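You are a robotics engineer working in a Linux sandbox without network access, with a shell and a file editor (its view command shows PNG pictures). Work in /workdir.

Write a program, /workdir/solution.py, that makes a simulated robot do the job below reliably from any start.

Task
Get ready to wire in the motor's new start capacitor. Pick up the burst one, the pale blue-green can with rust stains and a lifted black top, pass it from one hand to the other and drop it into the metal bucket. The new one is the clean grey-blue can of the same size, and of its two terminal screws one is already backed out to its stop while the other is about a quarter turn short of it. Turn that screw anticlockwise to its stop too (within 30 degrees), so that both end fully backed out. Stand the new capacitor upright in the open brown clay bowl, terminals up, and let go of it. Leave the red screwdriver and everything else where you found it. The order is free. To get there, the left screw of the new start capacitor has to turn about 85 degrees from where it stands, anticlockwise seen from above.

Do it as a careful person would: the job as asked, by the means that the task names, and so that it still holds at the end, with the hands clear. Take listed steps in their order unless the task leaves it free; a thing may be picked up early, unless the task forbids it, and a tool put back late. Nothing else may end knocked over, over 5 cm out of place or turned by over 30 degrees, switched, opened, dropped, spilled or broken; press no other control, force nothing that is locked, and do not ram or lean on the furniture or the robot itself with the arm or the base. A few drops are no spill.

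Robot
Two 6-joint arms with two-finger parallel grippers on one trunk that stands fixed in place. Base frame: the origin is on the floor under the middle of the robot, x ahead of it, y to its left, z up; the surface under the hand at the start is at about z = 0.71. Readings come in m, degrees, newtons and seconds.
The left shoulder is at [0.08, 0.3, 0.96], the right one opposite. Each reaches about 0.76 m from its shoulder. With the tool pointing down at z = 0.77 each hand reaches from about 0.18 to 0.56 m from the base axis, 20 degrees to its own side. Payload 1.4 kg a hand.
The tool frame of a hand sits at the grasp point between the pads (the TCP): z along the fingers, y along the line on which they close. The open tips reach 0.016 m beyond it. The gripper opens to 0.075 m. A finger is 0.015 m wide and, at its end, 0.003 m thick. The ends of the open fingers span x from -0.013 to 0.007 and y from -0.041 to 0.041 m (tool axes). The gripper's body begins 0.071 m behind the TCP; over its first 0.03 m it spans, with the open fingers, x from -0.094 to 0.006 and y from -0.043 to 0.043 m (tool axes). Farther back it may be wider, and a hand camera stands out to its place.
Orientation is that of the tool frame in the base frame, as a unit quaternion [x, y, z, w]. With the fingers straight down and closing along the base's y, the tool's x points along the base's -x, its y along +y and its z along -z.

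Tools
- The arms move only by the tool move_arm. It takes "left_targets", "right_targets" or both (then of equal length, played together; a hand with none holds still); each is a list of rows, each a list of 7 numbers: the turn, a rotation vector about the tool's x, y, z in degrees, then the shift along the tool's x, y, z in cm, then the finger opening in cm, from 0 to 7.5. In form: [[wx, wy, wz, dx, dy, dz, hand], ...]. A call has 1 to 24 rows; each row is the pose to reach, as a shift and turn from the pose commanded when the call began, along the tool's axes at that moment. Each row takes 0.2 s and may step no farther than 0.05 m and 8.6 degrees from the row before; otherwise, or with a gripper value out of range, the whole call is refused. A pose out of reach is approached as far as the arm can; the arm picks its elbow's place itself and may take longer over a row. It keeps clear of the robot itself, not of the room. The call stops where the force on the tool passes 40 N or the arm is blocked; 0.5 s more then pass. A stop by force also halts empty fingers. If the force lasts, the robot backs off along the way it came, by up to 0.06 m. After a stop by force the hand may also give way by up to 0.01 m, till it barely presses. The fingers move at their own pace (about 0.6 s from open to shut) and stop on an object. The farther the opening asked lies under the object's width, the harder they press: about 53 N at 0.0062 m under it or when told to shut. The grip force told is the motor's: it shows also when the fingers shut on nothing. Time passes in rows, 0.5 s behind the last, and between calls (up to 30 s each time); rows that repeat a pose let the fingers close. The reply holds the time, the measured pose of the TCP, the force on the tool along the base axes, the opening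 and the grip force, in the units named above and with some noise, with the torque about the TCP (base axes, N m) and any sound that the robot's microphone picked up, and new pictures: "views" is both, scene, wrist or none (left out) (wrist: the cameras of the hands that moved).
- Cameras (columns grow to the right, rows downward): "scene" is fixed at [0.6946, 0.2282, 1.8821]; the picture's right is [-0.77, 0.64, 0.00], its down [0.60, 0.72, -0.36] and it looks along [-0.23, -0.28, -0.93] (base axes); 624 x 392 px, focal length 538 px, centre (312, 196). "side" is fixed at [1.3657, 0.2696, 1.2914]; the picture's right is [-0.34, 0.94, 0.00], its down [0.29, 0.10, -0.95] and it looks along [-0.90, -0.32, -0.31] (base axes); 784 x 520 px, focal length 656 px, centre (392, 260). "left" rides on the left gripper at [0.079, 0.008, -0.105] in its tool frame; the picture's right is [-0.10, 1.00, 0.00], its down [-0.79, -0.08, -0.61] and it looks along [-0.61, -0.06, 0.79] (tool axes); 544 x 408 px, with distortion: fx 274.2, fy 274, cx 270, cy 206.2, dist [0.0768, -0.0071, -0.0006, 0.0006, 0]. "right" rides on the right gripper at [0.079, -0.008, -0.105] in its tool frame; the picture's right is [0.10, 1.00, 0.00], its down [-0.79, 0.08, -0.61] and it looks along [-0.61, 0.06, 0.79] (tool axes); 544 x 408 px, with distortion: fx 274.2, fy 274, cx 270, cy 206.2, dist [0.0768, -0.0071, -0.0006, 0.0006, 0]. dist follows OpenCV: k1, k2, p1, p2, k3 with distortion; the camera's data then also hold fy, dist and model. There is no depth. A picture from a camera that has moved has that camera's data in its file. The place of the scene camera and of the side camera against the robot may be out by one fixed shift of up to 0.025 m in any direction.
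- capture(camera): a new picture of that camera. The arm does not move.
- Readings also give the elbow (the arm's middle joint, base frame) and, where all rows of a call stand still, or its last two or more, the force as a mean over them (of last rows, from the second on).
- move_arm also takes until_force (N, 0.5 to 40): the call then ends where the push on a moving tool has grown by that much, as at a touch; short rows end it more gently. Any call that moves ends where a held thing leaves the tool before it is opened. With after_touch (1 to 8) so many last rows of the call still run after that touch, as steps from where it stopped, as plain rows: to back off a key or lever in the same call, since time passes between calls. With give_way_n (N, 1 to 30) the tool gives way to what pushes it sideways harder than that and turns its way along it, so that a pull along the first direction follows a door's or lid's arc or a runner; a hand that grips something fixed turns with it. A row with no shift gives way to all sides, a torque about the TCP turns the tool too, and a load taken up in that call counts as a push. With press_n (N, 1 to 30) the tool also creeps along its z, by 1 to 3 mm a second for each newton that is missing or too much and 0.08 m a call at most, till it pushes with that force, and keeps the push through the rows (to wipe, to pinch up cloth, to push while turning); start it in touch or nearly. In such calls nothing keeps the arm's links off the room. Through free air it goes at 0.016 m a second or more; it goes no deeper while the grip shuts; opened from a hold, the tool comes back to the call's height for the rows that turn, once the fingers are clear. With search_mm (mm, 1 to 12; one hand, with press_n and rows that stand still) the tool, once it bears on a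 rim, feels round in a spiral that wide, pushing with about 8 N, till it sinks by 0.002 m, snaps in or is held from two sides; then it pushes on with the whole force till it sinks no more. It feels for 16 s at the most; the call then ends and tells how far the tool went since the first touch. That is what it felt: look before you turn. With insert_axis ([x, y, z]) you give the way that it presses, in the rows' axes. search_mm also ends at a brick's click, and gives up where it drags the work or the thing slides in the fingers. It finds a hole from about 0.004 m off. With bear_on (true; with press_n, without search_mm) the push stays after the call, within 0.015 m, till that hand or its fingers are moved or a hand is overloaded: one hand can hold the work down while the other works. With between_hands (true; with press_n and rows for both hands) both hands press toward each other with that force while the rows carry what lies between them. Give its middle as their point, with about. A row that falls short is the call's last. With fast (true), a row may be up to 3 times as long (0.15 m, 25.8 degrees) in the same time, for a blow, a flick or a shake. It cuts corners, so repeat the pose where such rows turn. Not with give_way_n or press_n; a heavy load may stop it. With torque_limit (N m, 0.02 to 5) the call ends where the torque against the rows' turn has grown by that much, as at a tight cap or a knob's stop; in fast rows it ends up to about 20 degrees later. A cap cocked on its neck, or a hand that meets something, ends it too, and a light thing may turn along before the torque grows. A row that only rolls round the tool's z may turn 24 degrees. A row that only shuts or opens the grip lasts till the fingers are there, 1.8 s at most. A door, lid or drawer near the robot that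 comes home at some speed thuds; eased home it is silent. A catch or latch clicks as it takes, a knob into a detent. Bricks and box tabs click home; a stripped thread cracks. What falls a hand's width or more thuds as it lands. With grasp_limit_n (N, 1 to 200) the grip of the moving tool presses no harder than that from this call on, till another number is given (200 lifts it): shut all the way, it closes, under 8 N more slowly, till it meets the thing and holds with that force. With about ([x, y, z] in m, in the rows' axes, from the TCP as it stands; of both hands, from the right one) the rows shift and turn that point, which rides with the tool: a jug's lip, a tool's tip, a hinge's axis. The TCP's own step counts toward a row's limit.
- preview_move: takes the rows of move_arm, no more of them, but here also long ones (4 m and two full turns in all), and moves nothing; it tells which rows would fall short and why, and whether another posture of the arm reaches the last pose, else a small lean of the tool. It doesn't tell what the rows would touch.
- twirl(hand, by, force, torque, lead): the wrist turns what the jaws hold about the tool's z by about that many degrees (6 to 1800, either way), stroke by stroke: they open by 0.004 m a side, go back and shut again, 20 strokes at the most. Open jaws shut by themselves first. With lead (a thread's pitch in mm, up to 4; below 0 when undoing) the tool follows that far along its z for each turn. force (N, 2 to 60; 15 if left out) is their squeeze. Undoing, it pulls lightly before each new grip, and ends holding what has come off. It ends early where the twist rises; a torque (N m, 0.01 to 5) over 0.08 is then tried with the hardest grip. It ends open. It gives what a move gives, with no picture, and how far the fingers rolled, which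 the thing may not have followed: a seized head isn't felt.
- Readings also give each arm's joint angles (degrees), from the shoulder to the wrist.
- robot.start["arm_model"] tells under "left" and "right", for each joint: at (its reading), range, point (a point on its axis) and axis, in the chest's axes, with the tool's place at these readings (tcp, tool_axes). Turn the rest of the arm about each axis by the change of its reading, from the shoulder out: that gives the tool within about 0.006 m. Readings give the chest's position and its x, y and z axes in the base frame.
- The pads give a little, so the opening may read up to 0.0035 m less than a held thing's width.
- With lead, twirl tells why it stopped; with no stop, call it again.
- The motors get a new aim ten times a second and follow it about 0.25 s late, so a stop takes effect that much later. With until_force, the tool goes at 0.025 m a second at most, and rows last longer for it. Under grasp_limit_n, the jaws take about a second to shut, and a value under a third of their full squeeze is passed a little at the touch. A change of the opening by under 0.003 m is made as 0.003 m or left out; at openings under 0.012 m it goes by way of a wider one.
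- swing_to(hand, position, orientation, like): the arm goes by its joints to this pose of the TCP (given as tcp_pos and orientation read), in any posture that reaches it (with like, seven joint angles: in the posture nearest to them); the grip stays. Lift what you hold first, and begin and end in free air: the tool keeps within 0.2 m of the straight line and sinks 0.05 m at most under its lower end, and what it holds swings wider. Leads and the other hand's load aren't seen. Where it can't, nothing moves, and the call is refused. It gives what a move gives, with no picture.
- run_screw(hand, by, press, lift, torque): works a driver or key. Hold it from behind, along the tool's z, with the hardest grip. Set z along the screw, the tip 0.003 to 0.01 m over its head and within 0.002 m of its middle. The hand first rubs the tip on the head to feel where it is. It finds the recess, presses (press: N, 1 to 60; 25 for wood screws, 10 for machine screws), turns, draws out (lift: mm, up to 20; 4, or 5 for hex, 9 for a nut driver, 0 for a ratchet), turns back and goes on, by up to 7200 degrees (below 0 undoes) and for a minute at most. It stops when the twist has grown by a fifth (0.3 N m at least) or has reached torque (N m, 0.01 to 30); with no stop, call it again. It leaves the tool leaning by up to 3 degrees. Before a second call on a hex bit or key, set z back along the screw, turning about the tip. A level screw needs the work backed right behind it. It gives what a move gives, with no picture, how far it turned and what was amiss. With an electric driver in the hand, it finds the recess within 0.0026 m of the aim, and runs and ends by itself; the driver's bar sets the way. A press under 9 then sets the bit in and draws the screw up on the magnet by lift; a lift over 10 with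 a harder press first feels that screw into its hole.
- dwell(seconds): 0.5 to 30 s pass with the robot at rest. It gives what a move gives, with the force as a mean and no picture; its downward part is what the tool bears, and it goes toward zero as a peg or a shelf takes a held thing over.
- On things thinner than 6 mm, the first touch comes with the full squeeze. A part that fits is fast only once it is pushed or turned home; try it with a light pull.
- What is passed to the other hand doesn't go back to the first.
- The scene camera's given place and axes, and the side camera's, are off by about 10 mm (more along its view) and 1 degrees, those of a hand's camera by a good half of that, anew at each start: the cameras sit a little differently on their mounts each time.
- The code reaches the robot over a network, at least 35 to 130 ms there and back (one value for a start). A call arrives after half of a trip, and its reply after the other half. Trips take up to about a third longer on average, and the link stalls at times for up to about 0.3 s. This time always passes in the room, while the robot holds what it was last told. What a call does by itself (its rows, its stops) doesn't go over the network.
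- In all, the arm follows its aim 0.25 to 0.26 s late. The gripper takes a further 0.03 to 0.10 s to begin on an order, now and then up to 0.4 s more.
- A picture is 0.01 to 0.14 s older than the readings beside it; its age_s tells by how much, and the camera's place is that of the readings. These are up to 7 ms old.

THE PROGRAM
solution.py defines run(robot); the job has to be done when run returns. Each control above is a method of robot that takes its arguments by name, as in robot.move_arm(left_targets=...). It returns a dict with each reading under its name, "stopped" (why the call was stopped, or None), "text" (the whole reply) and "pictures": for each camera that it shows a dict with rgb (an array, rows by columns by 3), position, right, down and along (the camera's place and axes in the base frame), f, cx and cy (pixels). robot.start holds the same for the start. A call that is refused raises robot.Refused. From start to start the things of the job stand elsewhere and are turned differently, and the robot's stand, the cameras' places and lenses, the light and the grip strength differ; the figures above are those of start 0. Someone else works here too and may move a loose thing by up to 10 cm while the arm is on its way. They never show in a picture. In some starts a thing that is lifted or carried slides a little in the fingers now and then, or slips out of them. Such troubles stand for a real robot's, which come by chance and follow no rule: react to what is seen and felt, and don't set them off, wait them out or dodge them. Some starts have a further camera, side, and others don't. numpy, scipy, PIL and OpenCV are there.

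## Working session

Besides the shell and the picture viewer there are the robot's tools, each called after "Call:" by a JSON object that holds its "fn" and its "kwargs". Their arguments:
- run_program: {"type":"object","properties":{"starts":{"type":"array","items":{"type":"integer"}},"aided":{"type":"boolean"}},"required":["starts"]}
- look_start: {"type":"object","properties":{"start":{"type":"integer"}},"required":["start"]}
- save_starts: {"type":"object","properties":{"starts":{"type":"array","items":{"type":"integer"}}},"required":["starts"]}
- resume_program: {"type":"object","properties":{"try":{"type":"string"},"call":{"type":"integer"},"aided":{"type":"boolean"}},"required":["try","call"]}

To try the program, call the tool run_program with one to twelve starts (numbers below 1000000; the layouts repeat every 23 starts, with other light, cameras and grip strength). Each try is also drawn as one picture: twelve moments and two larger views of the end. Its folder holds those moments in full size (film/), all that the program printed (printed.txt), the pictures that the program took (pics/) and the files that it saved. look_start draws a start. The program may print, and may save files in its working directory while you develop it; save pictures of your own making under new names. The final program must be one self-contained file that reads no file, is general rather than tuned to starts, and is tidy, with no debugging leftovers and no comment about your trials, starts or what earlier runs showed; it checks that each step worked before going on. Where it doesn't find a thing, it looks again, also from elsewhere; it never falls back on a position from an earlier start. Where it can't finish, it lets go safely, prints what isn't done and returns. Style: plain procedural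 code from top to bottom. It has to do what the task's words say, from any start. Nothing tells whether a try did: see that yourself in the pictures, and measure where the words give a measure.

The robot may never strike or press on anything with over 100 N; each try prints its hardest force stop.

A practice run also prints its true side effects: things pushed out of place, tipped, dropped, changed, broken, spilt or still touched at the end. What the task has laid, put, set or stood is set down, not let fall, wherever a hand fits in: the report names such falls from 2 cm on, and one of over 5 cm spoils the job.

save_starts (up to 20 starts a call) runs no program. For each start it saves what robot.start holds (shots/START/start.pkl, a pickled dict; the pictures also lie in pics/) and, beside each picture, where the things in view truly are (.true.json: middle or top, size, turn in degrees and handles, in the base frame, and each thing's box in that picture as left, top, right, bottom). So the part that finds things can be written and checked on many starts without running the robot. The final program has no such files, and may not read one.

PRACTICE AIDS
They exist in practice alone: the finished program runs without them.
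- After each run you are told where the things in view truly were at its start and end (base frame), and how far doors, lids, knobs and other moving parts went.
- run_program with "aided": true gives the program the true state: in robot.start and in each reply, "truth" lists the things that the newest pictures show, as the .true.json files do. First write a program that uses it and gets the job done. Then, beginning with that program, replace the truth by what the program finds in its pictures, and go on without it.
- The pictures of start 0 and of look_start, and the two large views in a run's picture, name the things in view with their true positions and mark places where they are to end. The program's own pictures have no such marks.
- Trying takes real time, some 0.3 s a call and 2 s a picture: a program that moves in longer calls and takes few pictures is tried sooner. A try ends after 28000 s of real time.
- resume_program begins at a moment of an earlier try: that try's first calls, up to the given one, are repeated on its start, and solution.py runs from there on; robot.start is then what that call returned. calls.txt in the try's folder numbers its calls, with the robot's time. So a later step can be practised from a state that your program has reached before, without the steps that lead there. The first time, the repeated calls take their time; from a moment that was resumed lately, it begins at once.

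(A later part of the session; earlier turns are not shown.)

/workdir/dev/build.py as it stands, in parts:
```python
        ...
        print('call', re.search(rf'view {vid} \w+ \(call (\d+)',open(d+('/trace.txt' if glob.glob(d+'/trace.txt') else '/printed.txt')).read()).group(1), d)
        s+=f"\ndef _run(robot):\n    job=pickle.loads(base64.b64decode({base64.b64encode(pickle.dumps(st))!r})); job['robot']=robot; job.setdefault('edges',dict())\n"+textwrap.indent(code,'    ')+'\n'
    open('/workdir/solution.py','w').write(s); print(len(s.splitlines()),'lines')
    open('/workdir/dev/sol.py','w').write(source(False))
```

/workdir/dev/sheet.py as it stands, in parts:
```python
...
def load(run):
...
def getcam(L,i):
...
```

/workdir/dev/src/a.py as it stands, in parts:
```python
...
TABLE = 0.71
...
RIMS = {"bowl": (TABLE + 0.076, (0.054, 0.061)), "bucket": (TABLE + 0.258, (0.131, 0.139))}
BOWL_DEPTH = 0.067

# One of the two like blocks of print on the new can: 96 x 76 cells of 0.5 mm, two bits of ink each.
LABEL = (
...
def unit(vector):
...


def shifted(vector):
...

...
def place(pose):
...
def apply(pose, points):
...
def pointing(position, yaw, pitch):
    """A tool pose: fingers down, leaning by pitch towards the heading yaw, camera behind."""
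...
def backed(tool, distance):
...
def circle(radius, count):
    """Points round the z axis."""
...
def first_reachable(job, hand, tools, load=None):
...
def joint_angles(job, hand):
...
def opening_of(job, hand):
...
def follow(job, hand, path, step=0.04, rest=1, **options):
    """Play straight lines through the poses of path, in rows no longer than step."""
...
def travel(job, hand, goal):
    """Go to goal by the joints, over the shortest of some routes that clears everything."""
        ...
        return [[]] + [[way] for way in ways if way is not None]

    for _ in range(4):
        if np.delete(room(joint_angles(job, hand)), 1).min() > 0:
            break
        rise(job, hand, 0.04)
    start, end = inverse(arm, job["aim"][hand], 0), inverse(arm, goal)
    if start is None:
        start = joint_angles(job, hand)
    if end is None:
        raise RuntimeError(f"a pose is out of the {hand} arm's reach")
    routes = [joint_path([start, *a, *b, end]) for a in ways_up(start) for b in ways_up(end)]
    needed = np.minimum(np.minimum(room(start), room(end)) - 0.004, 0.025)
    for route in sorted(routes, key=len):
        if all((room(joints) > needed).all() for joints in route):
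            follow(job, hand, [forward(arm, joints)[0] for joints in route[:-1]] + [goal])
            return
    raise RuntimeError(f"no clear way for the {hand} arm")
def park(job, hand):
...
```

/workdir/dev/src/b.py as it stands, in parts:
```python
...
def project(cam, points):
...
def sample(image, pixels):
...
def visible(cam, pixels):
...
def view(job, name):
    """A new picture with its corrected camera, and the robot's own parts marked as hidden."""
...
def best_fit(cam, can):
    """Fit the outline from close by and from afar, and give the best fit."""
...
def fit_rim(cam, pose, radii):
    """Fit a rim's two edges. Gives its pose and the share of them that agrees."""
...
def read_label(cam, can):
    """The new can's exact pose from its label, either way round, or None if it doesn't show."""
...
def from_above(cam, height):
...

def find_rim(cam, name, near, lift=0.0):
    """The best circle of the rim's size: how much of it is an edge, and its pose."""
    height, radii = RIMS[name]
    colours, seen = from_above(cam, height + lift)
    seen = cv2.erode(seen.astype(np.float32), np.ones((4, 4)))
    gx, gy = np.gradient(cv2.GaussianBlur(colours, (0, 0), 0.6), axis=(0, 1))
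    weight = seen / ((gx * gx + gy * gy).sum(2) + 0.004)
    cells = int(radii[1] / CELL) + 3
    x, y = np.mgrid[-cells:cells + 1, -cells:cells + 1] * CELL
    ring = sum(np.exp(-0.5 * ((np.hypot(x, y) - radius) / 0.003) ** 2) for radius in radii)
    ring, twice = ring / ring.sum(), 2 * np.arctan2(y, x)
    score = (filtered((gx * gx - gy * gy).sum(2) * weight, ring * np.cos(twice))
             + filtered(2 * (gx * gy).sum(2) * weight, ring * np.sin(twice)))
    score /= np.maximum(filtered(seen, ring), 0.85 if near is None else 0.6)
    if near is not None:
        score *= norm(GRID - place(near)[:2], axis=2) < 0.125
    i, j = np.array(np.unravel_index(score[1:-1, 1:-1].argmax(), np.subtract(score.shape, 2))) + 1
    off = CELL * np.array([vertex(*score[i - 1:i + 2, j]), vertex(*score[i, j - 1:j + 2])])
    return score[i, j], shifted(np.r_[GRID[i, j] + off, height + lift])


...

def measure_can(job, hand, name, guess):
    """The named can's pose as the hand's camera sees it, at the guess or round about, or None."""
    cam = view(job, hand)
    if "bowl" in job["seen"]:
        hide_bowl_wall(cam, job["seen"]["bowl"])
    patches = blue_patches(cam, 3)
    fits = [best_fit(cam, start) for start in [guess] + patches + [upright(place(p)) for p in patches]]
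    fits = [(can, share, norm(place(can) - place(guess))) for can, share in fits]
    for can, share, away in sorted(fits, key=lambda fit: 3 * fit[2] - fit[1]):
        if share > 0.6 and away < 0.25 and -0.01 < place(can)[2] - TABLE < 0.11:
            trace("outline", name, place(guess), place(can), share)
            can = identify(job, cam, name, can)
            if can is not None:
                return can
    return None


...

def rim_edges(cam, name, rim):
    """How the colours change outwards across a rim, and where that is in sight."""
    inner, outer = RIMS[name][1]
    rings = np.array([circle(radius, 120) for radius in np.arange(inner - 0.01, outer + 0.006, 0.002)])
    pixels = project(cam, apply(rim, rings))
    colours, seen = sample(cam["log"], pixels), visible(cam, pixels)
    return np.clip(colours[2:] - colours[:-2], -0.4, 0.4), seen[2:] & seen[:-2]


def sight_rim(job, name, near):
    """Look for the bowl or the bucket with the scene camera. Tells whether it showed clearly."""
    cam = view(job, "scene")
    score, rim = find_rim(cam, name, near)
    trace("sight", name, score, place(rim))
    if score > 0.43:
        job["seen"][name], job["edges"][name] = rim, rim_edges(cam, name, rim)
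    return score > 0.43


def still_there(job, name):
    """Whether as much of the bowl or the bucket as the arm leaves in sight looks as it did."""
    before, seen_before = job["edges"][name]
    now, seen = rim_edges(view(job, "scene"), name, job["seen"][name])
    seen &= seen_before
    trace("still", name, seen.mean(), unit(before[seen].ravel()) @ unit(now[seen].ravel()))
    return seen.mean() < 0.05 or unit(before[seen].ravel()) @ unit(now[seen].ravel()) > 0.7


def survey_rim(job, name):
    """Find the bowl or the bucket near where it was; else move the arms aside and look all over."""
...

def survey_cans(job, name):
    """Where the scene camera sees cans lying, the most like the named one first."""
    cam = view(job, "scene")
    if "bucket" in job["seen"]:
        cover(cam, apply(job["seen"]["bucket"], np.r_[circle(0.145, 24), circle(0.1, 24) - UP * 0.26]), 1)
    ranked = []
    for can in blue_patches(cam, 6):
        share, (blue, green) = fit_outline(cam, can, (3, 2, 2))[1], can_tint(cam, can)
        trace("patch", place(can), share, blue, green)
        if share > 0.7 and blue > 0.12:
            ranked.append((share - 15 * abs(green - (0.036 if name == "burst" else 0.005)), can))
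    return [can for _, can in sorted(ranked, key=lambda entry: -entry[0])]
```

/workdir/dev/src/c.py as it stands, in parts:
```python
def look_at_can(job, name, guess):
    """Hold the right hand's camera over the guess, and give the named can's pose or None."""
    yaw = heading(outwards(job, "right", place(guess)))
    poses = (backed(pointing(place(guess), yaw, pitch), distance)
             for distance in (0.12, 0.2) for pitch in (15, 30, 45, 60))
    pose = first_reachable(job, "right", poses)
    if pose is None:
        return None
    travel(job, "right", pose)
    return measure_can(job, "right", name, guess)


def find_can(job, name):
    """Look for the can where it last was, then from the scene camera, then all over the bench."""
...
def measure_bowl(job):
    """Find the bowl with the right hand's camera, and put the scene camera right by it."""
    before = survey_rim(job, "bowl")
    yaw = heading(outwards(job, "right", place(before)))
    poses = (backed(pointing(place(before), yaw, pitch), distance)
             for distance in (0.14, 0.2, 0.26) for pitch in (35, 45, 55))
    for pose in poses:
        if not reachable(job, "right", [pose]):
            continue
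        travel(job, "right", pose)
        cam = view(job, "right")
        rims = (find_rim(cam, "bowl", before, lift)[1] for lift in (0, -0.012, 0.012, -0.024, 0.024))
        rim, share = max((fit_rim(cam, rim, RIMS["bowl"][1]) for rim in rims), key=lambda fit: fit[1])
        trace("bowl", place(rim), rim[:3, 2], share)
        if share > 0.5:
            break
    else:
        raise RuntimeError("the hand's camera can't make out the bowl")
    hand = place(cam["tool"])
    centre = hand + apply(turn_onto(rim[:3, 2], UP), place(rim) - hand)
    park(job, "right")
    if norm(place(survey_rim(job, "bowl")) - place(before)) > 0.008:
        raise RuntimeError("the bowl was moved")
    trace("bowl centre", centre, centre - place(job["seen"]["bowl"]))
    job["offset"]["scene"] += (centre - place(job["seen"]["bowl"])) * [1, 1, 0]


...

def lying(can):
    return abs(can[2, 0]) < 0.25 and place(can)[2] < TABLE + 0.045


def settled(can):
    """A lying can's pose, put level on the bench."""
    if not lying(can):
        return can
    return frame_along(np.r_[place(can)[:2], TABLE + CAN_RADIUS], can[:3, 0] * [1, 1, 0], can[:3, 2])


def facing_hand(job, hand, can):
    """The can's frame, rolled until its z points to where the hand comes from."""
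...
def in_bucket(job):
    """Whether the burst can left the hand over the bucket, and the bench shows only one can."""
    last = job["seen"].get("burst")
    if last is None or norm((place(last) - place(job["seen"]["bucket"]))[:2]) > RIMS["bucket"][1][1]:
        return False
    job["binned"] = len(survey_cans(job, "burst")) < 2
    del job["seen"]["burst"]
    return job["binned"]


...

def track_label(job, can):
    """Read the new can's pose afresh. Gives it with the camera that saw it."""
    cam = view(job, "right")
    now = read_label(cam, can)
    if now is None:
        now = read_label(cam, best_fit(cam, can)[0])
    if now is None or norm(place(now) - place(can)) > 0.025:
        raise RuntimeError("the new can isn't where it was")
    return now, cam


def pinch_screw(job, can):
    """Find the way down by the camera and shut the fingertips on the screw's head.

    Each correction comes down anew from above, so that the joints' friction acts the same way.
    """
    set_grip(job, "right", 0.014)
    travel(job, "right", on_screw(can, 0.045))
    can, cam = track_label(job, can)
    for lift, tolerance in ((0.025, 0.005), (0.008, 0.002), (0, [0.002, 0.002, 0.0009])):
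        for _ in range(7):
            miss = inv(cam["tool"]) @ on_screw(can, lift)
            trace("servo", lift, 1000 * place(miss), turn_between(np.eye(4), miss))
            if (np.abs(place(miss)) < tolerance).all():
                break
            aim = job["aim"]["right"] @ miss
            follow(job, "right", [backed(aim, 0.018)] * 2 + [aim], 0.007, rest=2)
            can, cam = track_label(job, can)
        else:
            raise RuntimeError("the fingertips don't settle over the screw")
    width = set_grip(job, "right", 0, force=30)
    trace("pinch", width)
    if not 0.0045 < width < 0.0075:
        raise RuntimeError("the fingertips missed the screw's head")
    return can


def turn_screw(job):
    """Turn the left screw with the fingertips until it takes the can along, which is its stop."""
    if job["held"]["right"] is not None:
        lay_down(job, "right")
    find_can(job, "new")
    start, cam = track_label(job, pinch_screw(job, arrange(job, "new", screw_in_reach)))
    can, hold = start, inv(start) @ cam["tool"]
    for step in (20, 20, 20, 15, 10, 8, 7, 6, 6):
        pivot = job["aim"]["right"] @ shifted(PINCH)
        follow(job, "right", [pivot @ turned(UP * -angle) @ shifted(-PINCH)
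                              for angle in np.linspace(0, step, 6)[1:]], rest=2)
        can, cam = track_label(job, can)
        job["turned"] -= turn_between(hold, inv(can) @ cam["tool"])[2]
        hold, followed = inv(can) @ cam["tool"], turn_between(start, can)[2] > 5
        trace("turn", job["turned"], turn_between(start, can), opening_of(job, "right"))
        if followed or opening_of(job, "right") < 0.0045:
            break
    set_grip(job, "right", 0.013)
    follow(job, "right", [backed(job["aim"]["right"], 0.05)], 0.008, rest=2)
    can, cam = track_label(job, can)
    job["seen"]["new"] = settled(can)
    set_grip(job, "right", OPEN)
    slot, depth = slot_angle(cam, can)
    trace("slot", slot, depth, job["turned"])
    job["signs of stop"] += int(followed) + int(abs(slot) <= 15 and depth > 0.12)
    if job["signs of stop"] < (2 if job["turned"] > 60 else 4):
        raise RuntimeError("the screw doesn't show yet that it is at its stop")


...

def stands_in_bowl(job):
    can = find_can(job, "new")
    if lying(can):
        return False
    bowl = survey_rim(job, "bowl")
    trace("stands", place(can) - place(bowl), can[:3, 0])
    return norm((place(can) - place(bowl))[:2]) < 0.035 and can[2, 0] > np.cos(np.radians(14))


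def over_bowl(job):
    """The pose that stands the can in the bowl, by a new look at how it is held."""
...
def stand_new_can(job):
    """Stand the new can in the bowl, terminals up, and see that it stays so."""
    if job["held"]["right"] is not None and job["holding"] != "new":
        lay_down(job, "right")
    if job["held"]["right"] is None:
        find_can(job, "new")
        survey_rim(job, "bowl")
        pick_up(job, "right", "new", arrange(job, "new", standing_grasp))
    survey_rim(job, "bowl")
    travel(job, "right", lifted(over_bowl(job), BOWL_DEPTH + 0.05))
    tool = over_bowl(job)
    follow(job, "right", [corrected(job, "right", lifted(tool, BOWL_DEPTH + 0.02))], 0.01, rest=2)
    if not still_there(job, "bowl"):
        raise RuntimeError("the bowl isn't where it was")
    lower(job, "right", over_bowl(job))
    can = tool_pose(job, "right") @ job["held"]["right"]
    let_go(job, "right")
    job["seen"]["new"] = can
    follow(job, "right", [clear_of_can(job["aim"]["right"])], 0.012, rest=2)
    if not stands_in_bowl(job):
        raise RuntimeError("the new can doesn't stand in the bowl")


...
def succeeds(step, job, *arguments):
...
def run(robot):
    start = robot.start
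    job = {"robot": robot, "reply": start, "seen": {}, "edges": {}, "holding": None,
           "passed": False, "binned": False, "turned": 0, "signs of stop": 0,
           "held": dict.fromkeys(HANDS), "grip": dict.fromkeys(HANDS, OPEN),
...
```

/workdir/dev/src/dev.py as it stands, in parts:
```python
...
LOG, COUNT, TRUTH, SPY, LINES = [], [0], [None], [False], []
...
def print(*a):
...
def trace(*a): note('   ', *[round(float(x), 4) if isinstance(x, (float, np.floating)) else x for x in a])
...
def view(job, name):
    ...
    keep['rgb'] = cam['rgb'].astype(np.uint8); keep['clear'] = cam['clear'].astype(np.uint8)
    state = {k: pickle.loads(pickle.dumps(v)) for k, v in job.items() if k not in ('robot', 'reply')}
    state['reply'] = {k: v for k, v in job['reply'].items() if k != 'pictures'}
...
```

```bash
cd /workdir/dev/src; python3 - <<'E'
def sub(f,a,b,n=1):
    s=open(f).read(); assert s.count(a)==n,(f,a,s.count(a)); open(f,'w').write(s.replace(a,b))
# 1 start joints inside the limits
sub('a.py','''        start = joint_angles(job, hand)
''','''        start = np.clip(joint_angles(job, hand), *(arm["limits"] + [1, -1]).T)
''')
sub('a.py','''BOWL_DEPTH = 0.067
''','''BOWL_DEPTH = 0.067
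STANDING_TOP = (TABLE + 0.106, (0.018, 0.025))  # the rim of a can that stands in the bowl
''')
# rims
sub('b.py','''def find_rim(cam, name, near, lift=0.0):
    """The best circle of the rim's size: how much of it is an edge, and its pose."""
    height, radii = RIMS[name]
    colours, seen = from_above(cam, height + lift)
''','''def find_rim(cam, height, radii, near, within=0.125):
    """The best rim of this size: how much of it is an edge, and its pose."""
    colours, seen = from_above(cam, height)
''')
sub('b.py','axis=2) < 0.125','axis=2) < within')
sub('b.py','GRID[i, j] + off, height + lift]','GRID[i, j] + off, height]')
sub('b.py','''def rim_edges(cam, name, rim):
    """How the colours change outwards across a rim, and where that is in sight."""
    inner, outer = RIMS[name][1]
    rings = np.array([circle(radius, 120) for radius in np.arange(inner - 0.01, outer + 0.006, 0.002)])
    pixels = project(cam, apply(rim, rings))
    colours, seen = sample(cam["log"], pixels), visible(cam, pixels)
    return np.clip(colours[2:] - colours[:-2], -0.4, 0.4), seen[2:] & seen[:-2]


''','')
sub('b.py','find_rim(cam, name, near)','find_rim(cam, *RIMS[name], near)')
sub('b.py','job["seen"][name], job["edges"][name] = rim, rim_edges(cam, name, rim)','job["seen"][name], job["sighting"][name] = rim, cam')
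sub('b.py','''def still_there(job, name):
    """Whether as much of the bowl or the bucket as the arm leaves in sight looks as it did."""
    before, seen_before = job["edges"][name]
    now, seen = rim_edges(view(job, "scene"), name, job["seen"][name])
    seen &= seen_before
    trace("still", name, seen.mean(), unit(before[seen].ravel()) @ unit(now[seen].ravel()))
    return seen.mean() < 0.05 or unit(before[seen].ravel()) @ unit(now[seen].ravel()) > 0.7
''','''def then_and_now(job, name, radii):
    """Colours on circles in a rim, at its last sighting and now, and where both are in sight."""
    cams = job["sighting"][name], view(job, "scene")
    rings = np.array([circle(radius, 120) for radius in radii])
    pixels = project(cams[0], apply(job["seen"][name], rings))
    then, now = (sample(cam["log"], pixels) for cam in cams)
    return then, now, visible(cams[0], pixels) & visible(cams[1], pixels)


def still_there(job, name):
    """Whether as much of the bowl or the bucket as the arm leaves in sight looks as it did."""
    inner, outer = RIMS[name][1]
    *colours, seen = then_and_now(job, name, np.arange(inner - 0.01, outer + 0.006, 0.002))
    seen = seen[2:] & seen[:-2]
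    then, now = (unit(np.clip(c[2:] - c[:-2], -0.4, 0.4)[seen].ravel()) for c in colours)
    trace("still", name, seen.mean(), then @ now)
    return seen.mean() < 0.05 or then @ now > 0.7


def bucket_has_filled(job):
    """Whether a dark patch of about a can's size has turned up inside the bucket."""
    then, now, seen = then_and_now(job, "bucket", 0.12 * np.sqrt(np.linspace(0.01, 1, 50)))
    darker = (then - now).mean(2)[seen]
    trace("filled", seen.mean(), (darker > np.median(darker) + 0.3).sum())
    return seen.any() and (darker > np.median(darker) + 0.3).sum() > 60
''')
sub('b.py','def survey_cans(job, name):','def survey_cans(job, name, least_share=0.7):')
sub('b.py','if share > 0.7 and blue > 0.12:','if share > least_share and blue > 0.12:')
sub('b.py','''def measure_can(job, hand, name, guess):''','''def lying(can):
    return abs(can[2, 0]) < 0.25 and place(can)[2] < TABLE + 0.045


def could_rest(job, can):
    """Whether the can lies or stands, or is in the bowl, where it may lean."""
    if "bowl" in job["seen"] and norm((place(can) - place(job["seen"]["bowl"]))[:2]) < 0.05:
        return True
    return lying(can) or abs(can[2, 0]) > 0.96


def measure_can(job, hand, name, guess):''')
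sub('b.py','''        if share > 0.6 and away < 0.25 and -0.01 < place(can)[2] - TABLE < 0.11:
''','''        clear = share > (0.62 if could_rest(job, can) else 0.85)
        if clear and away < 0.25 and -0.01 < place(can)[2] - TABLE < 0.11:
''')
sub('c.py','''def lying(can):
    return abs(can[2, 0]) < 0.25 and place(can)[2] < TABLE + 0.045


''','')
sub('c.py','''    poses = (backed(pointing(place(guess), yaw, pitch), distance)
             for distance in (0.12, 0.2) for pitch in (15, 30, 45, 60))
    pose = first_reachable(job, "right", poses)
    if pose is None:
        return None
    travel(job, "right", pose)
''','''    poses = (pointing(place(guess), yaw, pitch) @ shifted([distance / 3 - 0.04, 0, -distance])
             for pitch in (15, 25, 35, 45, 60) for distance in (0.12, 0.16, 0.2, 0.24))
    pose = first_reachable(job, "right", poses)
    if pose is None or not succeeds(travel, job, "right", pose):
        return None
''')
sub('c.py','''    before = survey_rim(job, "bowl")
    yaw''','''    before, (height, radii) = survey_rim(job, "bowl"), RIMS["bowl"]
    yaw''')
sub('c.py','''        rims = (find_rim(cam, "bowl", before, lift)[1] for lift in (0, -0.012, 0.012, -0.024, 0.024))
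        rim, share = max((fit_rim(cam, rim, RIMS["bowl"][1]) for rim in rims), key=lambda fit: fit[1])
''','''        rims = (find_rim(cam, height + 0.012 * k, radii, before)[1] for k in (0, -1, 1, -2, 2))
        rim, share = max((fit_rim(cam, rim, radii) for rim in rims), key=lambda fit: fit[1])
''')
sub('c.py','''    """Whether the burst can left the hand over the bucket, and the bench shows only one can."""''','''    """Whether the burst can left the hand over the bucket and shows in it, or not on the bench."""''')
sub('c.py','''len(survey_cans(job, "burst")) < 2''','''bucket_has_filled(job) or len(survey_cans(job, "burst", 0.87)) < 2''')
# screw
sub('c.py','''def track_label(job, can):
    """Read the new can's pose afresh. Gives it with the camera that saw it."""
    cam = view(job, "right")
    now = read_label(cam, can)
    if now is None:
        now = read_label(cam, best_fit(cam, can)[0])
    if now is None or norm(place(now) - place(can)) > 0.025:
        raise RuntimeError("the new can isn't where it was")
    return now, cam
''','''def track_label(job, can, hold=None):
    """Read the new can's pose afresh: where it was, or where a tool with this hold has taken it.

    Gives it with the camera that saw it.
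    """
    cam = view(job, "right")
    guesses = [can] if hold is None else [can, cam["tool"] @ inv(hold)]
    for refit, guess in itertools.product((False, True), guesses):
        now = read_label(cam, best_fit(cam, guess)[0] if refit else guess)
        if now is not None and norm(place(now) - place(guess)) < 0.025:
            return now, cam
    raise RuntimeError("the new can isn't where it was")
''')
sub('c.py','''    can, hold = start, inv(start) @ cam["tool"]
    for step in (20, 20, 20, 15, 10, 8, 7, 6, 6):
        pivot''','''    can, hold, stroke, followed = start, inv(start) @ cam["tool"], 0, False
    while stroke < 107 and not followed and opening_of(job, "right") > 0.0045:
        step = min(np.clip((100 - job["turned"]) / 2.5, 7, 20), 112 - stroke)
        pivot''')
sub('c.py','''        can, cam = track_label(job, can)
        job["turned"] -=''','''        can, cam = track_label(job, can, hold)
        stroke += step
        job["turned"] -=''')
sub('c.py','''        if followed or opening_of(job, "right") < 0.0045:
            break
''','')
sub('c.py','''    job["signs of stop"] += int(followed) + int(abs(slot) <= 15 and depth > 0.12)
    if job["signs of stop"] < (2 if job["turned"] > 60 else 4):
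''','''    job["signs of stop"] += int(followed) + int(abs(slot) <= 15 and depth > 0.12)
    if job["signs of stop"] < (1 if job["turned"] > 75 else 3):
''')
# standing
sub('c.py','''def stands_in_bowl(job):
    can = find_can(job, "new")
    if lying(can):
        return False
    bowl = survey_rim(job, "bowl")
    trace("stands", place(can) - place(bowl), can[:3, 0])
''','''def stands_in_bowl(job):
    """Whether the scene camera, or else the hand's, shows the new can upright in the bowl."""
    park(job, "right")
    bowl = survey_rim(job, "bowl")
    trace("top", find_rim(job["sighting"]["bowl"], *STANDING_TOP, bowl, 0.028)[0])
    if find_rim(job["sighting"]["bowl"], *STANDING_TOP, bowl, 0.028)[0] > 0.52:
        return True
    can = find_can(job, "new")
    trace("stands", place(can) - place(bowl), can[:3, 0])
''')
sub('c.py','''    if job["held"]["right"] is not None and job["holding"] != "new":
''','''    if job["set down"] and stands_in_bowl(job):
        return
    job["set down"] = False
    if job["held"]["right"] is not None and job["holding"] != "new":
''')
sub('c.py','''    job["seen"]["new"] = can
    follow(job, "right", [clear_of_can''','''    job["seen"]["new"], job["set down"] = can, True
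    follow(job, "right", [clear_of_can''')
sub('c.py','"seen": {}, "edges": {}, "holding": None,','"seen": {}, "sighting": {}, "holding": None,')
sub('c.py','"turned": 0, "signs of stop": 0,','"turned": 0, "signs of stop": 0, "set down": False,')
# dev: keep sightings small
sub('dev.py',"if k not in ('robot', 'reply')}","if k not in ('robot', 'reply', 'sighting')}\n    state['sighting'] = {k: c['id'] for k, c in job['sighting'].items()}; cam['id'] = len(LOG)")
sub('../build.py',"""        s+=f"\\ndef _run""","""        sys.path.insert(0,'/workdir/dev'); from sheet import load; L=load(run)
        import zlib
        st['sighting']={k:dict(L[i][1],id=0) for k,i in st.get('sighting',{}).items()}; st.setdefault('set down',False)
        s+=f"\\nimport zlib\\ndef _run""")
sub('../build.py',"pickle.loads(base64.b64decode({base64.b64encode(pickle.dumps(st))!r})); job['robot']=robot; job.setdefault('edges',dict())\\n","pickle.loads(zlib.decompress(base64.b64decode({base64.b64encode(zlib.compress(pickle.dumps(st)))!r}))); job['robot']=robot\\n    for c in job['sighting'].values(): c['rgb']=c['rgb'].astype(np.float32); c['log']=np.log(c['rgb']+12); c['clear']=c['clear'].astype(np.float32)\\n")
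E
cd /workdir; python3 dev/build.py; cd dev; cat > t9.py <<'E'
from sheet import *
import sol
from sol import *
for run in ['017_start49','017_start51','017_start57','019_start62','019_start63','019_start68','019_start100','019_start101','019_start103','019_start104']:
    L=load(run)
    i=[i for i,x in enumerate(L) if x[0]=='scene' and x[2]['passed'] and x[2]['held']['left'] is None][0]
    j=[k for k,x in enumerate(L) if x[0]=='scene' and x[2]['passed']][0]
    e=[k for k,x in enumerate(L) if x[0]=='scene'][3]
    out=[]
    for now in (i,e,j+1):
        job=dict(L[i][2]); job['sighting']={'bucket':getcam(L,j)}
        sol.view=lambda job,name: getcam(L,now)
        sol.trace=lambda *a: out.append(a[1:])
        bucket_has_filled(job)
    print(run,[(round(float(a),2),int(b)) for a,b in out])
E
python3 t9.py
```

```text
1547 lines
017_start49 [(1.0, 304), (1.0, 0), (0.54, 19)]
017_start51 [(1.0, 346), (1.0, 0), (0.67, 1)]
017_start57 [(1.0, 565), (1.0, 0), (0.43, 38)]
019_start62 [(1.0, 396), (1.0, 0), (0.76, 0)]
019_start63 [(1.0, 494), (1.0, 0), (0.53, 0)]
019_start68 [(1.0, 438), (1.0, 0), (0.64, 0)]
019_start100 [(1.0, 431), (1.0, 0), (0.61, 8)]
019_start101 [(1.0, 454), (1.0, 0), (0.63, 0)]
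019_start103 [(1.0, 427), (1.0, 0), (0.42, 0)]
019_start104 [(1.0, 483), (1.0, 0), (0.61, 21)]
```

Call:
{"fn": "run_program", "kwargs": {"starts": [102,115,117,121,122,128,129,130,133,134,135,136]}}

```text
start 102: the program ran to its end; ended at 276 s after 181 calls; force stops 0; side effects: none; picture: runs/020_start102/film.png
truly, at the start (base frame, m): burst start capacitor middle [0.511, -0.24, 0.735], turned -90.0 degrees; metal bucket middle [0.492, 0.245, 0.84], turned -176.0 degrees; new start capacitor middle [0.529, -0.1, 0.735], turned -90.0 degrees; clay bowl middle [0.766, -0.047, 0.748], turned -64.0 degrees; red screwdriver middle [0.502, -0.447, 0.723], turned -90.0 degrees; metal bucket handle middle [0.485, 0.337, 0.945], turned to 93.0 degrees (shut 93.0, open -93.0)
truly, at the end (base frame, m): burst start capacitor middle [0.552, 0.256, 0.775], turned -117.0 degrees; metal bucket middle [0.493, 0.245, 0.84], turned -176.0 degrees; new start capacitor middle [0.765, -0.042, 0.776], turned -69.0 degrees; clay bowl middle [0.766, -0.047, 0.748], turned -64.0 degrees; red screwdriver middle [0.502, -0.447, 0.723], turned -90.0 degrees; metal bucket handle middle [0.486, 0.338, 0.945], turned to 93.0 degrees (shut 93.0, open -93.0)
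truly, parts that move: metal bucket handle turns from 93 (shut) to -93 (open) degrees: 93 at the start, 93 to 93 on the way, 93 at the end; right screw of the new start capacitor turns from 0 (shut) to 1200 (open) degrees: 1200 at the start, 1200 to 1200 on the way, 1200 at the end; left screw of the new start capacitor turns from 0 (shut) to 1200 (open) degrees: 1110 at the start, 1109.6 to 1200 on the way, 1200 at the end
Done: the burst capacitor is in the bucket
turn_screw: stopped in row 4 (right hand): the held thing left the tool; the commanded pose is now the measured one
Done: the new capacitor's left screw is backed out
Done: the new capacitor stands in the bowl

start 115: the program ran to its end; ended at 300 s after 204 calls; force stops 0; side effects: none; picture: runs/020_start115/film.png
truly, at the start (base frame, m): burst start capacitor middle [0.511, -0.24, 0.735], turned -90.0 degrees; metal bucket middle [0.538, 0.163, 0.84], turned 149.0 degrees; new start capacitor middle [0.529, -0.1, 0.735], turned -90.0 degrees; clay bowl middle [0.769, -0.229, 0.748], turned 94.0 degrees; red screwdriver middle [0.502, -0.447, 0.723], turned -90.0 degrees; metal bucket handle middle [0.586, 0.242, 0.945], turned to 93.0 degrees (shut 93.0, open -93.0)
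truly, at the end (base frame, m): burst start capacitor middle [0.574, 0.171, 0.739], turned -104.0 degrees; metal bucket middle [0.538, 0.163, 0.84], turned 149.0 degrees; left screw of the new start capacitor middle [0.766, -0.222, 0.829], turned to 1200.0 degrees (shut 0.0, open 1200.0); new start capacitor middle [0.769, -0.231, 0.776], turned -88.0 degrees; clay bowl middle [0.769, -0.229, 0.748], turned 94.0 degrees; red screwdriver middle [0.502, -0.447, 0.723], turned -90.0 degrees; metal bucket handle middle [0.586, 0.242, 0.945], turned to 93.0 degrees (shut 93.0, open -93.0)
truly, parts that move: metal bucket handle turns from 93 (shut) to -93 (open) degrees: 93 at the start, 93 to 93 on the way, 93 at the end; blue reset button slides from 0 (shut) to 6 (open) mm: -0 at the start, -0 to -0 on the way, -0 at the end; green start button slides from 0 (shut) to 6 (open) mm: -0 at the start, -0 to -0 on the way, -0 at the end; right screw of the new start capacitor turns from 0 (shut) to 1200 (open) degrees: 1200 at the start, 1200 to 1200 on the way, 1200 at the end; left screw of the burst start capacitor turns from 0 (shut) to 1200 (open) degrees: 300 at the start, 300 to 300 on the way, 300 at the end; right screw of the burst start capacitor turns from 0 (shut) to 1200 (open) degrees: 300 at the start, 300 to 300 on the way, 300 at the end; left screw of the new start capacitor turns from 0 (shut) to 1200 (open) degrees: 1110 at the start, 1109.9 to 1200 on the way, 1200 at the end; red stop button slides from 0 (shut) to 6 (open) mm: -0 at the start, -0 to -0 on the way, -0 at the end
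bin_burst_can: the burst can isn't where it was
Done: the burst capacitor is in the bucket
turn_screw: the fingertips missed the screw's head
Done: the new capacitor's left screw is backed out
Done: the new capacitor stands in the bowl

start 117: the program ran to its end; ended at 251 s after 165 calls; force stops 0; side effects: none; picture: runs/020_start117/film.png
truly, at the start (base frame, m): burst start capacitor middle [0.511, -0.14, 0.735], turned -90.0 degrees; metal bucket middle [0.567, 0.432, 0.84], turned -130.0 degrees; new start capacitor middle [0.529, 0.0, 0.735], turned -90.0 degrees; clay bowl middle [0.77, -0.095, 0.748], turned 135.0 degrees; red screwdriver middle [0.502, -0.347, 0.723], turned -90.0 degrees; metal bucket handle middle [0.496, 0.492, 0.945], turned to 93.0 degrees (shut 93.0, open -93.0); left screw of the burst start capacitor middle [0.567, -0.13, 0.736], turned to 300.0 degrees (shut 0.0, open 1200.0); right screw of the new start capacitor middle [0.583, -0.009, 0.737], turned to 1200.0 degrees (shut 0.0, open 1200.0)
truly, at the end (base frame, m): burst start capacitor middle [0.64, 0.44, 0.775], turned -140.0 degrees; metal bucket middle [0.571, 0.433, 0.84], turned -130.0 degrees; new start capacitor middle [0.77, -0.09, 0.776], turned -74.0 degrees; clay bowl middle [0.77, -0.095, 0.748], turned 135.0 degrees; metal bucket handle middle [0.5, 0.492, 0.945], turned to 93.0 degrees (shut 93.0, open -93.0); red screwdriver middle [0.502, -0.347, 0.723], turned -90.0 degrees
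truly, parts that move: metal bucket handle turns from 93 (shut) to -93 (open) degrees: 93 at the start, 93 to 93 on the way, 93 at the end; left screw of the burst start capacitor turns from 0 (shut) to 1200 (open) degrees: 300 at the start, 300 to 300 on the way, 300 at the end; right screw of the new start capacitor turns from 0 (shut) to 1200 (open) degrees: 1200 at the start, 1200 to 1200 on the way, 1200 at the end; left screw of the new start capacitor turns from 0 (shut) to 1200 (open) degrees: 1110 at the start, 1110 to 1200 on the way, 1199.9 at the end; meter dial turns from 0 (shut) to 135 (open) degrees: 0 at the start, 0 to 0 on the way, 0 at the end
Done: the burst capacitor is in the bucket
Done: the new capacitor's left screw is backed out
Done: the new capacitor stands in the bowl

start 121: the program ran to its end; ended at 248 s after 166 calls; force stops 0; side effects: none; picture: runs/020_start121/film.png
truly, at the start (base frame, m): burst start capacitor middle [0.511, -0.24, 0.735], turned -90.0 degrees; metal bucket middle [0.6, 0.248, 0.84], turned 112.0 degrees; new start capacitor middle [0.529, -0.1, 0.735], turned -90.0 degrees; clay bowl middle [0.725, -0.048, 0.748], turned 139.0 degrees; red screwdriver middle [0.502, -0.447, 0.723], turned -90.0 degrees; metal bucket handle middle [0.686, 0.282, 0.945], turned to 93.0 degrees (shut 93.0, open -93.0)
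truly, at the end (base frame, m): burst start capacitor middle [0.633, 0.209, 0.739], turned 123.0 degrees; metal bucket middle [0.603, 0.249, 0.84], turned 112.0 degrees; new start capacitor middle [0.728, -0.046, 0.776], turned -68.0 degrees; clay bowl middle [0.725, -0.048, 0.748], turned 139.0 degrees; red screwdriver middle [0.502, -0.447, 0.723], turned -90.0 degrees
truly, parts that move: metal bucket handle turns from 93 (shut) to -93 (open) degrees: 93 at the start, 93 to 93 on the way, 93 at the end; right screw of the new start capacitor turns from 0 (shut) to 1200 (open) degrees: 1200 at the start, 1200 to 1200 on the way, 1200 at the end; left screw of the new start capacitor turns from 0 (shut) to 1200 (open) degrees: 1110 at the start, 1109.6 to 1200 on the way, 1199.9 at the end
Done: the burst capacitor is in the bucket
Done: the new capacitor's left screw is backed out
Done: the new capacitor stands in the bowl

start 122: the program ran to its end; ended at 272 s after 171 calls; force stops 0; side effects: none; picture: runs/020_start122/film.png
truly, at the start (base frame, m): burst start capacitor middle [0.511, -0.19, 0.735], turned -90.0 degrees; metal bucket middle [0.605, 0.174, 0.84], turned 22.0 degrees; new start capacitor middle [0.529, -0.05, 0.735], turned -90.0 degrees; clay bowl middle [0.7, -0.213, 0.748], turned 18.0 degrees; red screwdriver middle [0.502, -0.397, 0.723], turned -90.0 degrees; right screw of the new start capacitor middle [0.583, -0.059, 0.737], turned to 1200.0 degrees (shut 0.0, open 1200.0); metal bucket handle middle [0.64, 0.088, 0.945], turned to 93.0 degrees (shut 93.0, open -93.0)
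truly, at the end (base frame, m): burst start capacitor middle [0.641, 0.164, 0.739], turned -103.0 degrees; metal bucket middle [0.607, 0.174, 0.84], turned 22.0 degrees; left screw of the new start capacitor middle [0.701, -0.203, 0.829], turned to 1200.0 degrees (shut 0.0, open 1200.0); new start capacitor middle [0.705, -0.212, 0.776], turned -82.0 degrees; clay bowl middle [0.7, -0.213, 0.748], turned 18.0 degrees; red screwdriver middle [0.502, -0.397, 0.723], turned -90.0 degrees; right screw of the new start capacitor middle [0.704, -0.221, 0.829], turned to 1200.0 degrees (shut 0.0, open 1200.0)
truly, parts that move: right screw of the new start capacitor turns from 0 (shut) to 1200 (open) degrees: 1200 at the start, 1200 to 1200 on the way, 1200 at the end; metal bucket handle turns from 93 (shut) to -93 (open) degrees: 93 at the start, 93 to 93 on the way, 93 at the end; left screw of the new start capacitor turns from 0 (shut) to 1200 (open) degrees: 1110 at the start, 1110 to 1200 on the way, 1200 at the end; blue reset button slides from 0 (shut) to 6 (open) mm: -0 at the start, -0 to -0 on the way, -0 at the end; red stop button slides from 0 (shut) to 6 (open) mm: -0 at the start, -0 to -0 on the way, -0 at the end
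Done: the burst capacitor is in the bucket
Done: the new capacitor's left screw is backed out
Done: the new capacitor stands in the bowl

start 128: the program ran to its end; ended at 481 s after 308 calls; force stops 0; side effects: none; picture: runs/020_start128/film.png
truly, at the start (base frame, m): burst start capacitor middle [0.511, -0.14, 0.735], turned -90.0 degrees; metal bucket middle [0.549, 0.393, 0.84], turned -132.0 degrees; new start capacitor middle [0.529, 0.0, 0.735], turned -90.0 degrees; clay bowl middle [0.725, 0.023, 0.748], turned -135.0 degrees; red screwdriver middle [0.502, -0.347, 0.723], turned -90.0 degrees; metal bucket handle middle [0.48, 0.455, 0.945], turned to 93.0 degrees (shut 93.0, open -93.0); left screw of the burst start capacitor middle [0.567, -0.13, 0.736], turned to 300.0 degrees (shut 0.0, open 1200.0); right screw of the new start capacitor middle [0.583, -0.009, 0.737], turned to 1200.0 degrees (shut 0.0, open 1200.0)
truly, at the end (base frame, m): burst start capacitor middle [0.523, 0.416, 0.739], turned -86.0 degrees; metal bucket middle [0.55, 0.394, 0.84], turned -132.0 degrees; new start capacitor middle [0.733, 0.022, 0.776], turned -64.0 degrees; clay bowl middle [0.725, 0.023, 0.748], turned -135.0 degrees; metal bucket handle middle [0.482, 0.456, 0.945], turned to 93.0 degrees (shut 93.0, open -93.0); red screwdriver middle [0.502, -0.347, 0.723], turned -90.0 degrees
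truly, parts that move: metal bucket handle turns from 93 (shut) to -93 (open) degrees: 93 at the start, 93 to 93 on the way, 93 at the end; left screw of the burst start capacitor turns from 0 (shut) to 1200 (open) degrees: 300 at the start, 300 to 300 on the way, 300 at the end; right screw of the new start capacitor turns from 0 (shut) to 1200 (open) degrees: 1200 at the start, 1200 to 1200 on the way, 1200 at the end; left screw of the new start capacitor turns from 0 (shut) to 1200 (open) degrees: 1110 at the start, 1109.9 to 1200 on the way, 1200 at the end
Done: the burst capacitor is in the bucket
turn_screw: the new can isn't where it was
Done: the new capacitor's left screw is backed out
Done: the new capacitor stands in the bowl

start 129: the program ran to its end; ended at 573 s after 369 calls; force stops 0; side effects: none; picture: runs/020_start129/film.png
truly, at the start (base frame, m): burst start capacitor middle [0.511, -0.19, 0.735], turned -90.0 degrees; metal bucket middle [0.627, 0.158, 0.84], turned 85.0 degrees; left screw of the new start capacitor middle [0.583, -0.04, 0.737], turned to 1110.0 degrees (shut 0.0, open 1200.0); new start capacitor middle [0.529, -0.05, 0.735], turned -90.0 degrees; clay bowl middle [0.707, -0.148, 0.748], turned 94.0 degrees; red screwdriver middle [0.502, -0.397, 0.723], turned -90.0 degrees; right screw of the new start capacitor middle [0.583, -0.059, 0.737], turned to 1200.0 degrees (shut 0.0, open 1200.0); metal bucket handle middle [0.719, 0.15, 0.945], turned to 93.0 degrees (shut 93.0, open -93.0)
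truly, at the end (base frame, m): burst start capacitor middle [0.634, 0.146, 0.739], turned 61.0 degrees; metal bucket middle [0.629, 0.157, 0.84], turned 85.0 degrees; new start capacitor middle [0.708, -0.147, 0.776], turned -89.0 degrees; clay bowl middle [0.707, -0.148, 0.748], turned 94.0 degrees; red screwdriver middle [0.502, -0.397, 0.723], turned -90.0 degrees
truly, parts that move: left screw of the new start capacitor turns from 0 (shut) to 1200 (open) degrees: 1110 at the start, 1110 to 1200 on the way, 1200 at the end; right screw of the new start capacitor turns from 0 (shut) to 1200 (open) degrees: 1200 at the start, 1200 to 1200 on the way, 1200 at the end; metal bucket handle turns from 93 (shut) to -93 (open) degrees: 93 at the start, 93 to 93 on the way, 93 at the end; left screw of the burst start capacitor turns from 0 (shut) to 1200 (open) degrees: 300 at the start, 300 to 300 on the way, 300 at the end; right screw of the burst start capacitor turns from 0 (shut) to 1200 (open) degrees: 300 at the start, 300 to 300 on the way, 300 at the end; blue reset button slides from 0 (shut) to 6 (open) mm: -0 at the start, -0 to -0 on the way, -0 at the end; green start button slides from 0 (shut) to 6 (open) mm: -0 at the start, -0 to -0 on the way, -0 at the end; big pulley turns from 0 (shut) to 360 (open) degrees: 0 at the start, 0 to 0 on the way, 0 at the end
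Done: the burst capacitor is in the bucket
turn_screw: stopped in row 4 (right hand): the held thing left the tool; the commanded pose is now the measured one
turn_screw: stopped in row 4 (right hand): the held thing left the tool; the commanded pose is now the measured one
Done: the new capacitor's left screw is backed out
Done: the new capacitor stands in the bowl

start 130: the program ran to its end; ended at 272 s after 182 calls; force stops 0; side effects: none; picture: runs/020_start130/film.png
truly, at the start (base frame, m): burst start capacitor middle [0.511, -0.19, 0.735], turned -90.0 degrees; metal bucket middle [0.628, 0.308, 0.84], turned 159.0 degrees; new start capacitor middle [0.529, -0.05, 0.735], turned -90.0 degrees; clay bowl middle [0.716, -0.214, 0.748], turned -113.0 degrees; red screwdriver middle [0.502, -0.397, 0.723], turned -90.0 degrees; right screw of the new start capacitor middle [0.583, -0.059, 0.737], turned to 1200.0 degrees (shut 0.0, open 1200.0); metal bucket handle middle [0.662, 0.394, 0.945], turned to 93.0 degrees (shut 93.0, open -93.0)
truly, at the end (base frame, m): burst start capacitor middle [0.629, 0.315, 0.739], turned -72.0 degrees; metal bucket middle [0.632, 0.31, 0.84], turned 159.0 degrees; left screw of the new start capacitor middle [0.719, -0.196, 0.829], turned to 1200.0 degrees (shut 0.0, open 1200.0); new start capacitor middle [0.723, -0.205, 0.776], turned -82.0 degrees; clay bowl middle [0.716, -0.214, 0.748], turned -113.0 degrees; red screwdriver middle [0.502, -0.397, 0.723], turned -90.0 degrees; metal bucket handle middle [0.666, 0.396, 0.945], turned to 93.0 degrees (shut 93.0, open -93.0)
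truly, parts that move: right screw of the new start capacitor turns from 0 (shut) to 1200 (open) degrees: 1200 at the start, 1200 to 1200 on the way, 1200 at the end; metal bucket handle turns from 93 (shut) to -93 (open) degrees: 93 at the start, 93 to 93 on the way, 93 at the end; left screw of the burst start capacitor turns from 0 (shut) to 1200 (open) degrees: 300 at the start, 300 to 300 on the way, 300 at the end; left screw of the new start capacitor turns from 0 (shut) to 1200 (open) degrees: 1110 at the start, 1109.9 to 1200 on the way, 1200 at the end; blue reset button slides from 0 (shut) to 6 (open) mm: -0 at the start, -0 to -0 on the way, -0 at the end; red stop button slides from 0 (shut) to 6 (open) mm: -0 at the start, -0 to -0 on the way, -0 at the end
bin_burst_can: the burst can isn't where it was
Done: the burst capacitor is in the bucket
turn_screw: the right arm fell short
Done: the new capacitor's left screw is backed out
Done: the new capacitor stands in the bowl

start 133: the program ran to its end; ended at 259 s after 167 calls; force stops 0; side effects: none; picture: runs/020_start133/film.png
truly, at the start (base frame, m): burst start capacitor middle [0.511, -0.24, 0.735], turned -90.0 degrees; metal bucket middle [0.454, 0.213, 0.84], turned 141.0 degrees; new start capacitor middle [0.529, -0.1, 0.735], turned -90.0 degrees; clay bowl middle [0.749, -0.026, 0.748], turned 128.0 degrees; metal bucket handle middle [0.513, 0.285, 0.945], turned to 93.0 degrees (shut 93.0, open -93.0); red screwdriver middle [0.502, -0.447, 0.723], turned -90.0 degrees
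truly, at the end (base frame, m): burst start capacitor middle [0.464, 0.203, 0.739], turned -106.0 degrees; metal bucket middle [0.454, 0.213, 0.84], turned 141.0 degrees; new start capacitor middle [0.748, -0.025, 0.776], turned -75.0 degrees; clay bowl middle [0.749, -0.026, 0.748], turned 128.0 degrees; red screwdriver middle [0.502, -0.447, 0.723], turned -90.0 degrees; metal bucket handle middle [0.513, 0.285, 0.945], turned to 93.0 degrees (shut 93.0, open -93.0)
truly, parts that move: metal bucket handle turns from 93 (shut) to -93 (open) degrees: 93 at the start, 93 to 93 on the way, 93 at the end; right screw of the new start capacitor turns from 0 (shut) to 1200 (open) degrees: 1200 at the start, 1200 to 1200 on the way, 1200 at the end; left screw of the new start capacitor turns from 0 (shut) to 1200 (open) degrees: 1110 at the start, 1110 to 1200 on the way, 1200 at the end
Done: the burst capacitor is in the bucket
Done: the new capacitor's left screw is backed out
Done: the new capacitor stands in the bowl

start 134: the program ran to its end; ended at 459 s after 268 calls; force stops 0; side effects: none; picture: runs/020_start134/film.png
truly, at the start (base frame, m): burst start capacitor middle [0.511, -0.19, 0.735], turned -90.0 degrees; metal bucket middle [0.64, 0.282, 0.84], turned -178.0 degrees; new start capacitor middle [0.529, -0.05, 0.735], turned -90.0 degrees; clay bowl middle [0.744, -0.051, 0.748], turned -5.0 degrees; red screwdriver middle [0.502, -0.397, 0.723], turned -90.0 degrees; right screw of the new start capacitor middle [0.583, -0.059, 0.737], turned to 1200.0 degrees (shut 0.0, open 1200.0); metal bucket handle middle [0.637, 0.375, 0.945], turned to 93.0 degrees (shut 93.0, open -93.0)
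truly, at the end (base frame, m): burst start capacitor middle [0.673, 0.299, 0.739], turned -108.0 degrees; metal bucket middle [0.642, 0.281, 0.84], turned -178.0 degrees; new start capacitor middle [0.744, -0.049, 0.776], turned -72.0 degrees; clay bowl middle [0.744, -0.051, 0.748], turned -5.0 degrees; red screwdriver middle [0.502, -0.397, 0.723], turned -90.0 degrees; metal bucket handle middle [0.639, 0.374, 0.945], turned to 93.0 degrees (shut 93.0, open -93.0)
truly, parts that move: right screw of the new start capacitor turns from 0 (shut) to 1200 (open) degrees: 1200 at the start, 1200 to 1200 on the way, 1200 at the end; metal bucket handle turns from 93 (shut) to -93 (open) degrees: 93 at the start, 93 to 93 on the way, 93 at the end; left screw of the new start capacitor turns from 0 (shut) to 1200 (open) degrees: 1110 at the start, 1109.8 to 1200 on the way, 1200 at the end; blue reset button slides from 0 (shut) to 6 (open) mm: -0 at the start, -0 to -0 on the way, -0 at the end; green start button slides from 0 (shut) to 6 (open) mm: -0 at the start, -0 to -0 on the way, -0 at the end
Done: the burst capacitor is in the bucket
Done: the new capacitor's left screw is backed out
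stand_new_can: the right arm fell short
stand_new_can: the new can isn't where it was
stand_new_can: the new can isn't where it was
stand_new_can: the new can isn't where it was
stand_new_can: the new can isn't where it was
stand_new_can: the new can isn't where it was
stand_new_can: the new can isn't where it was
stand_new_can: the new can isn't where it was
stand_new_can: the new can isn't where it was
stand_new_can: the new can isn't where it was
NOT done: the new capacitor stands in the bowl

start 135: the program ran to its end; ended at 1354 s after 947 calls; force stops 0; side effects: none; picture: runs/020_start135/film.png
truly, at the start (base frame, m): burst start capacitor middle [0.561, -0.24, 0.735], turned -90.0 degrees; metal bucket middle [0.585, 0.188, 0.84], turned -5.0 degrees; new start capacitor middle [0.579, -0.1, 0.735], turned -90.0 degrees; clay bowl middle [0.721, -0.288, 0.748], turned 25.0 degrees; red screwdriver middle [0.552, -0.447, 0.723], turned -90.0 degrees; metal bucket handle middle [0.576, 0.096, 0.945], turned to 93.0 degrees (shut 93.0, open -93.0)
truly, at the end (base frame, m): burst start capacitor middle [0.397, -0.192, 0.735], turned -77.0 degrees; metal bucket middle [0.585, 0.188, 0.84], turned -5.0 degrees; left screw of the new start capacitor middle [0.718, -0.28, 0.829], turned to 1200.0 degrees (shut 0.0, open 1200.0); new start capacitor middle [0.721, -0.289, 0.776], turned -91.0 degrees; clay bowl middle [0.721, -0.288, 0.748], turned 25.0 degrees; red screwdriver middle [0.552, -0.447, 0.723], turned -90.0 degrees; right screw of the new start capacitor middle [0.718, -0.299, 0.829], turned to 1200.0 degrees (shut 0.0, open 1200.0)
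truly, parts that move: metal bucket handle turns from 93 (shut) to -93 (open) degrees: 93 at the start, 93 to 93 on the way, 93 at the end; blue reset button slides from 0 (shut) to 6 (open) mm: -0 at the start, -0 to -0 on the way, -0 at the end; green start button slides from 0 (shut) to 6 (open) mm: -0 at the start, -0 to -0 on the way, -0 at the end; right screw of the new start capacitor turns from 0 (shut) to 1200 (open) degrees: 1200 at the start, 1200 to 1200 on the way, 1200 at the end; left screw of the new start capacitor turns from 0 (shut) to 1200 (open) degrees: 1110 at the start, 1109.9 to 1200 on the way, 1200 at the end; left screw of the burst start capacitor turns from 0 (shut) to 1200 (open) degrees: 300 at the start, 300 to 300 on the way, 300 at the end; right screw of the burst start capacitor turns from 0 (shut) to 1200 (open) degrees: 300 at the start, 300 to 300 on the way, 300 at the end; red stop button slides from 0 (shut) to 6 (open) mm: -0 at the start, -0 to -0 on the way, -0 at the end
bin_burst_can: no clear way for the left arm
bin_burst_can: no clear way for the left arm
bin_burst_can: no clear way for the left arm
bin_burst_can: no clear way for the left arm
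bin_burst_can: no clear way for the left arm
bin_burst_can: no clear way for the left arm
bin_burst_can: no clear way for the left arm
bin_burst_can: no clear way for the left arm
bin_burst_can: no clear way for the left arm
bin_burst_can: no clear way for the left arm
NOT done: the burst capacitor is in the bucket
Done: the new capacitor's left screw is backed out
stand_new_can: the new can won't lie as it is needed
stand_new_can: the new can won't lie as it is needed
Done: the new capacitor stands in the bowl

start 136: the program ran to its end; ended at 449 s after 280 calls; force stops 0; side effects: none; picture: runs/020_start136/film.png
truly, at the start (base frame, m): burst start capacitor middle [0.561, -0.14, 0.735], turned -90.0 degrees; metal bucket middle [0.571, 0.396, 0.84], turned -176.0 degrees; new start capacitor middle [0.579, 0.0, 0.735], turned -90.0 degrees; clay bowl middle [0.796, -0.159, 0.748], turned -162.0 degrees; red screwdriver middle [0.552, -0.347, 0.723], turned -90.0 degrees; metal bucket handle middle [0.565, 0.488, 0.945], turned to 93.0 degrees (shut 93.0, open -93.0)
truly, at the end (base frame, m): burst start capacitor middle [0.579, 0.442, 0.739], turned -83.0 degrees; metal bucket middle [0.571, 0.396, 0.84], turned -176.0 degrees; new start capacitor middle [0.798, -0.161, 0.776], turned -82.0 degrees; clay bowl middle [0.796, -0.159, 0.748], turned -162.0 degrees; red screwdriver middle [0.552, -0.347, 0.723], turned -90.0 degrees; metal bucket handle middle [0.565, 0.488, 0.945], turned to 93.0 degrees (shut 93.0, open -93.0)
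truly, parts that move: metal bucket handle turns from 93 (shut) to -93 (open) degrees: 93 at the start, 93 to 93 on the way, 93 at the end; right screw of the new start capacitor turns from 0 (shut) to 1200 (open) degrees: 1200 at the start, 1200 to 1200 on the way, 1200 at the end; left screw of the new start capacitor turns from 0 (shut) to 1200 (open) degrees: 1110 at the start, 1107.1 to 1200 on the way, 1199.9 at the end; blue reset button slides from 0 (shut) to 6 (open) mm: -0 at the start, -0 to -0 on the way, -0 at the end; green start button slides from 0 (shut) to 6 (open) mm: -0 at the start, -0 to -0 on the way, -0 at the end
bin_burst_can: the burst can isn't where it was
bin_burst_can: the burst can isn't where it was
bin_burst_can: the burst can isn't where it was
bin_burst_can: the burst can isn't where it was
bin_burst_can: the burst can isn't where it was
bin_burst_can: the burst can isn't where it was
bin_burst_can: stopped in row 12 (right hand): the held thing left the tool; the commanded pose is now the measured one
Done: the burst capacitor is in the bucket
turn_screw: stopped in row 7 (right hand): the held thing left the tool; the commanded pose is now the measured one
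turn_screw: the fingertips missed the screw's head
Done: the new capacitor's left screw is backed out
Done: the new capacitor stands in the bowl
```

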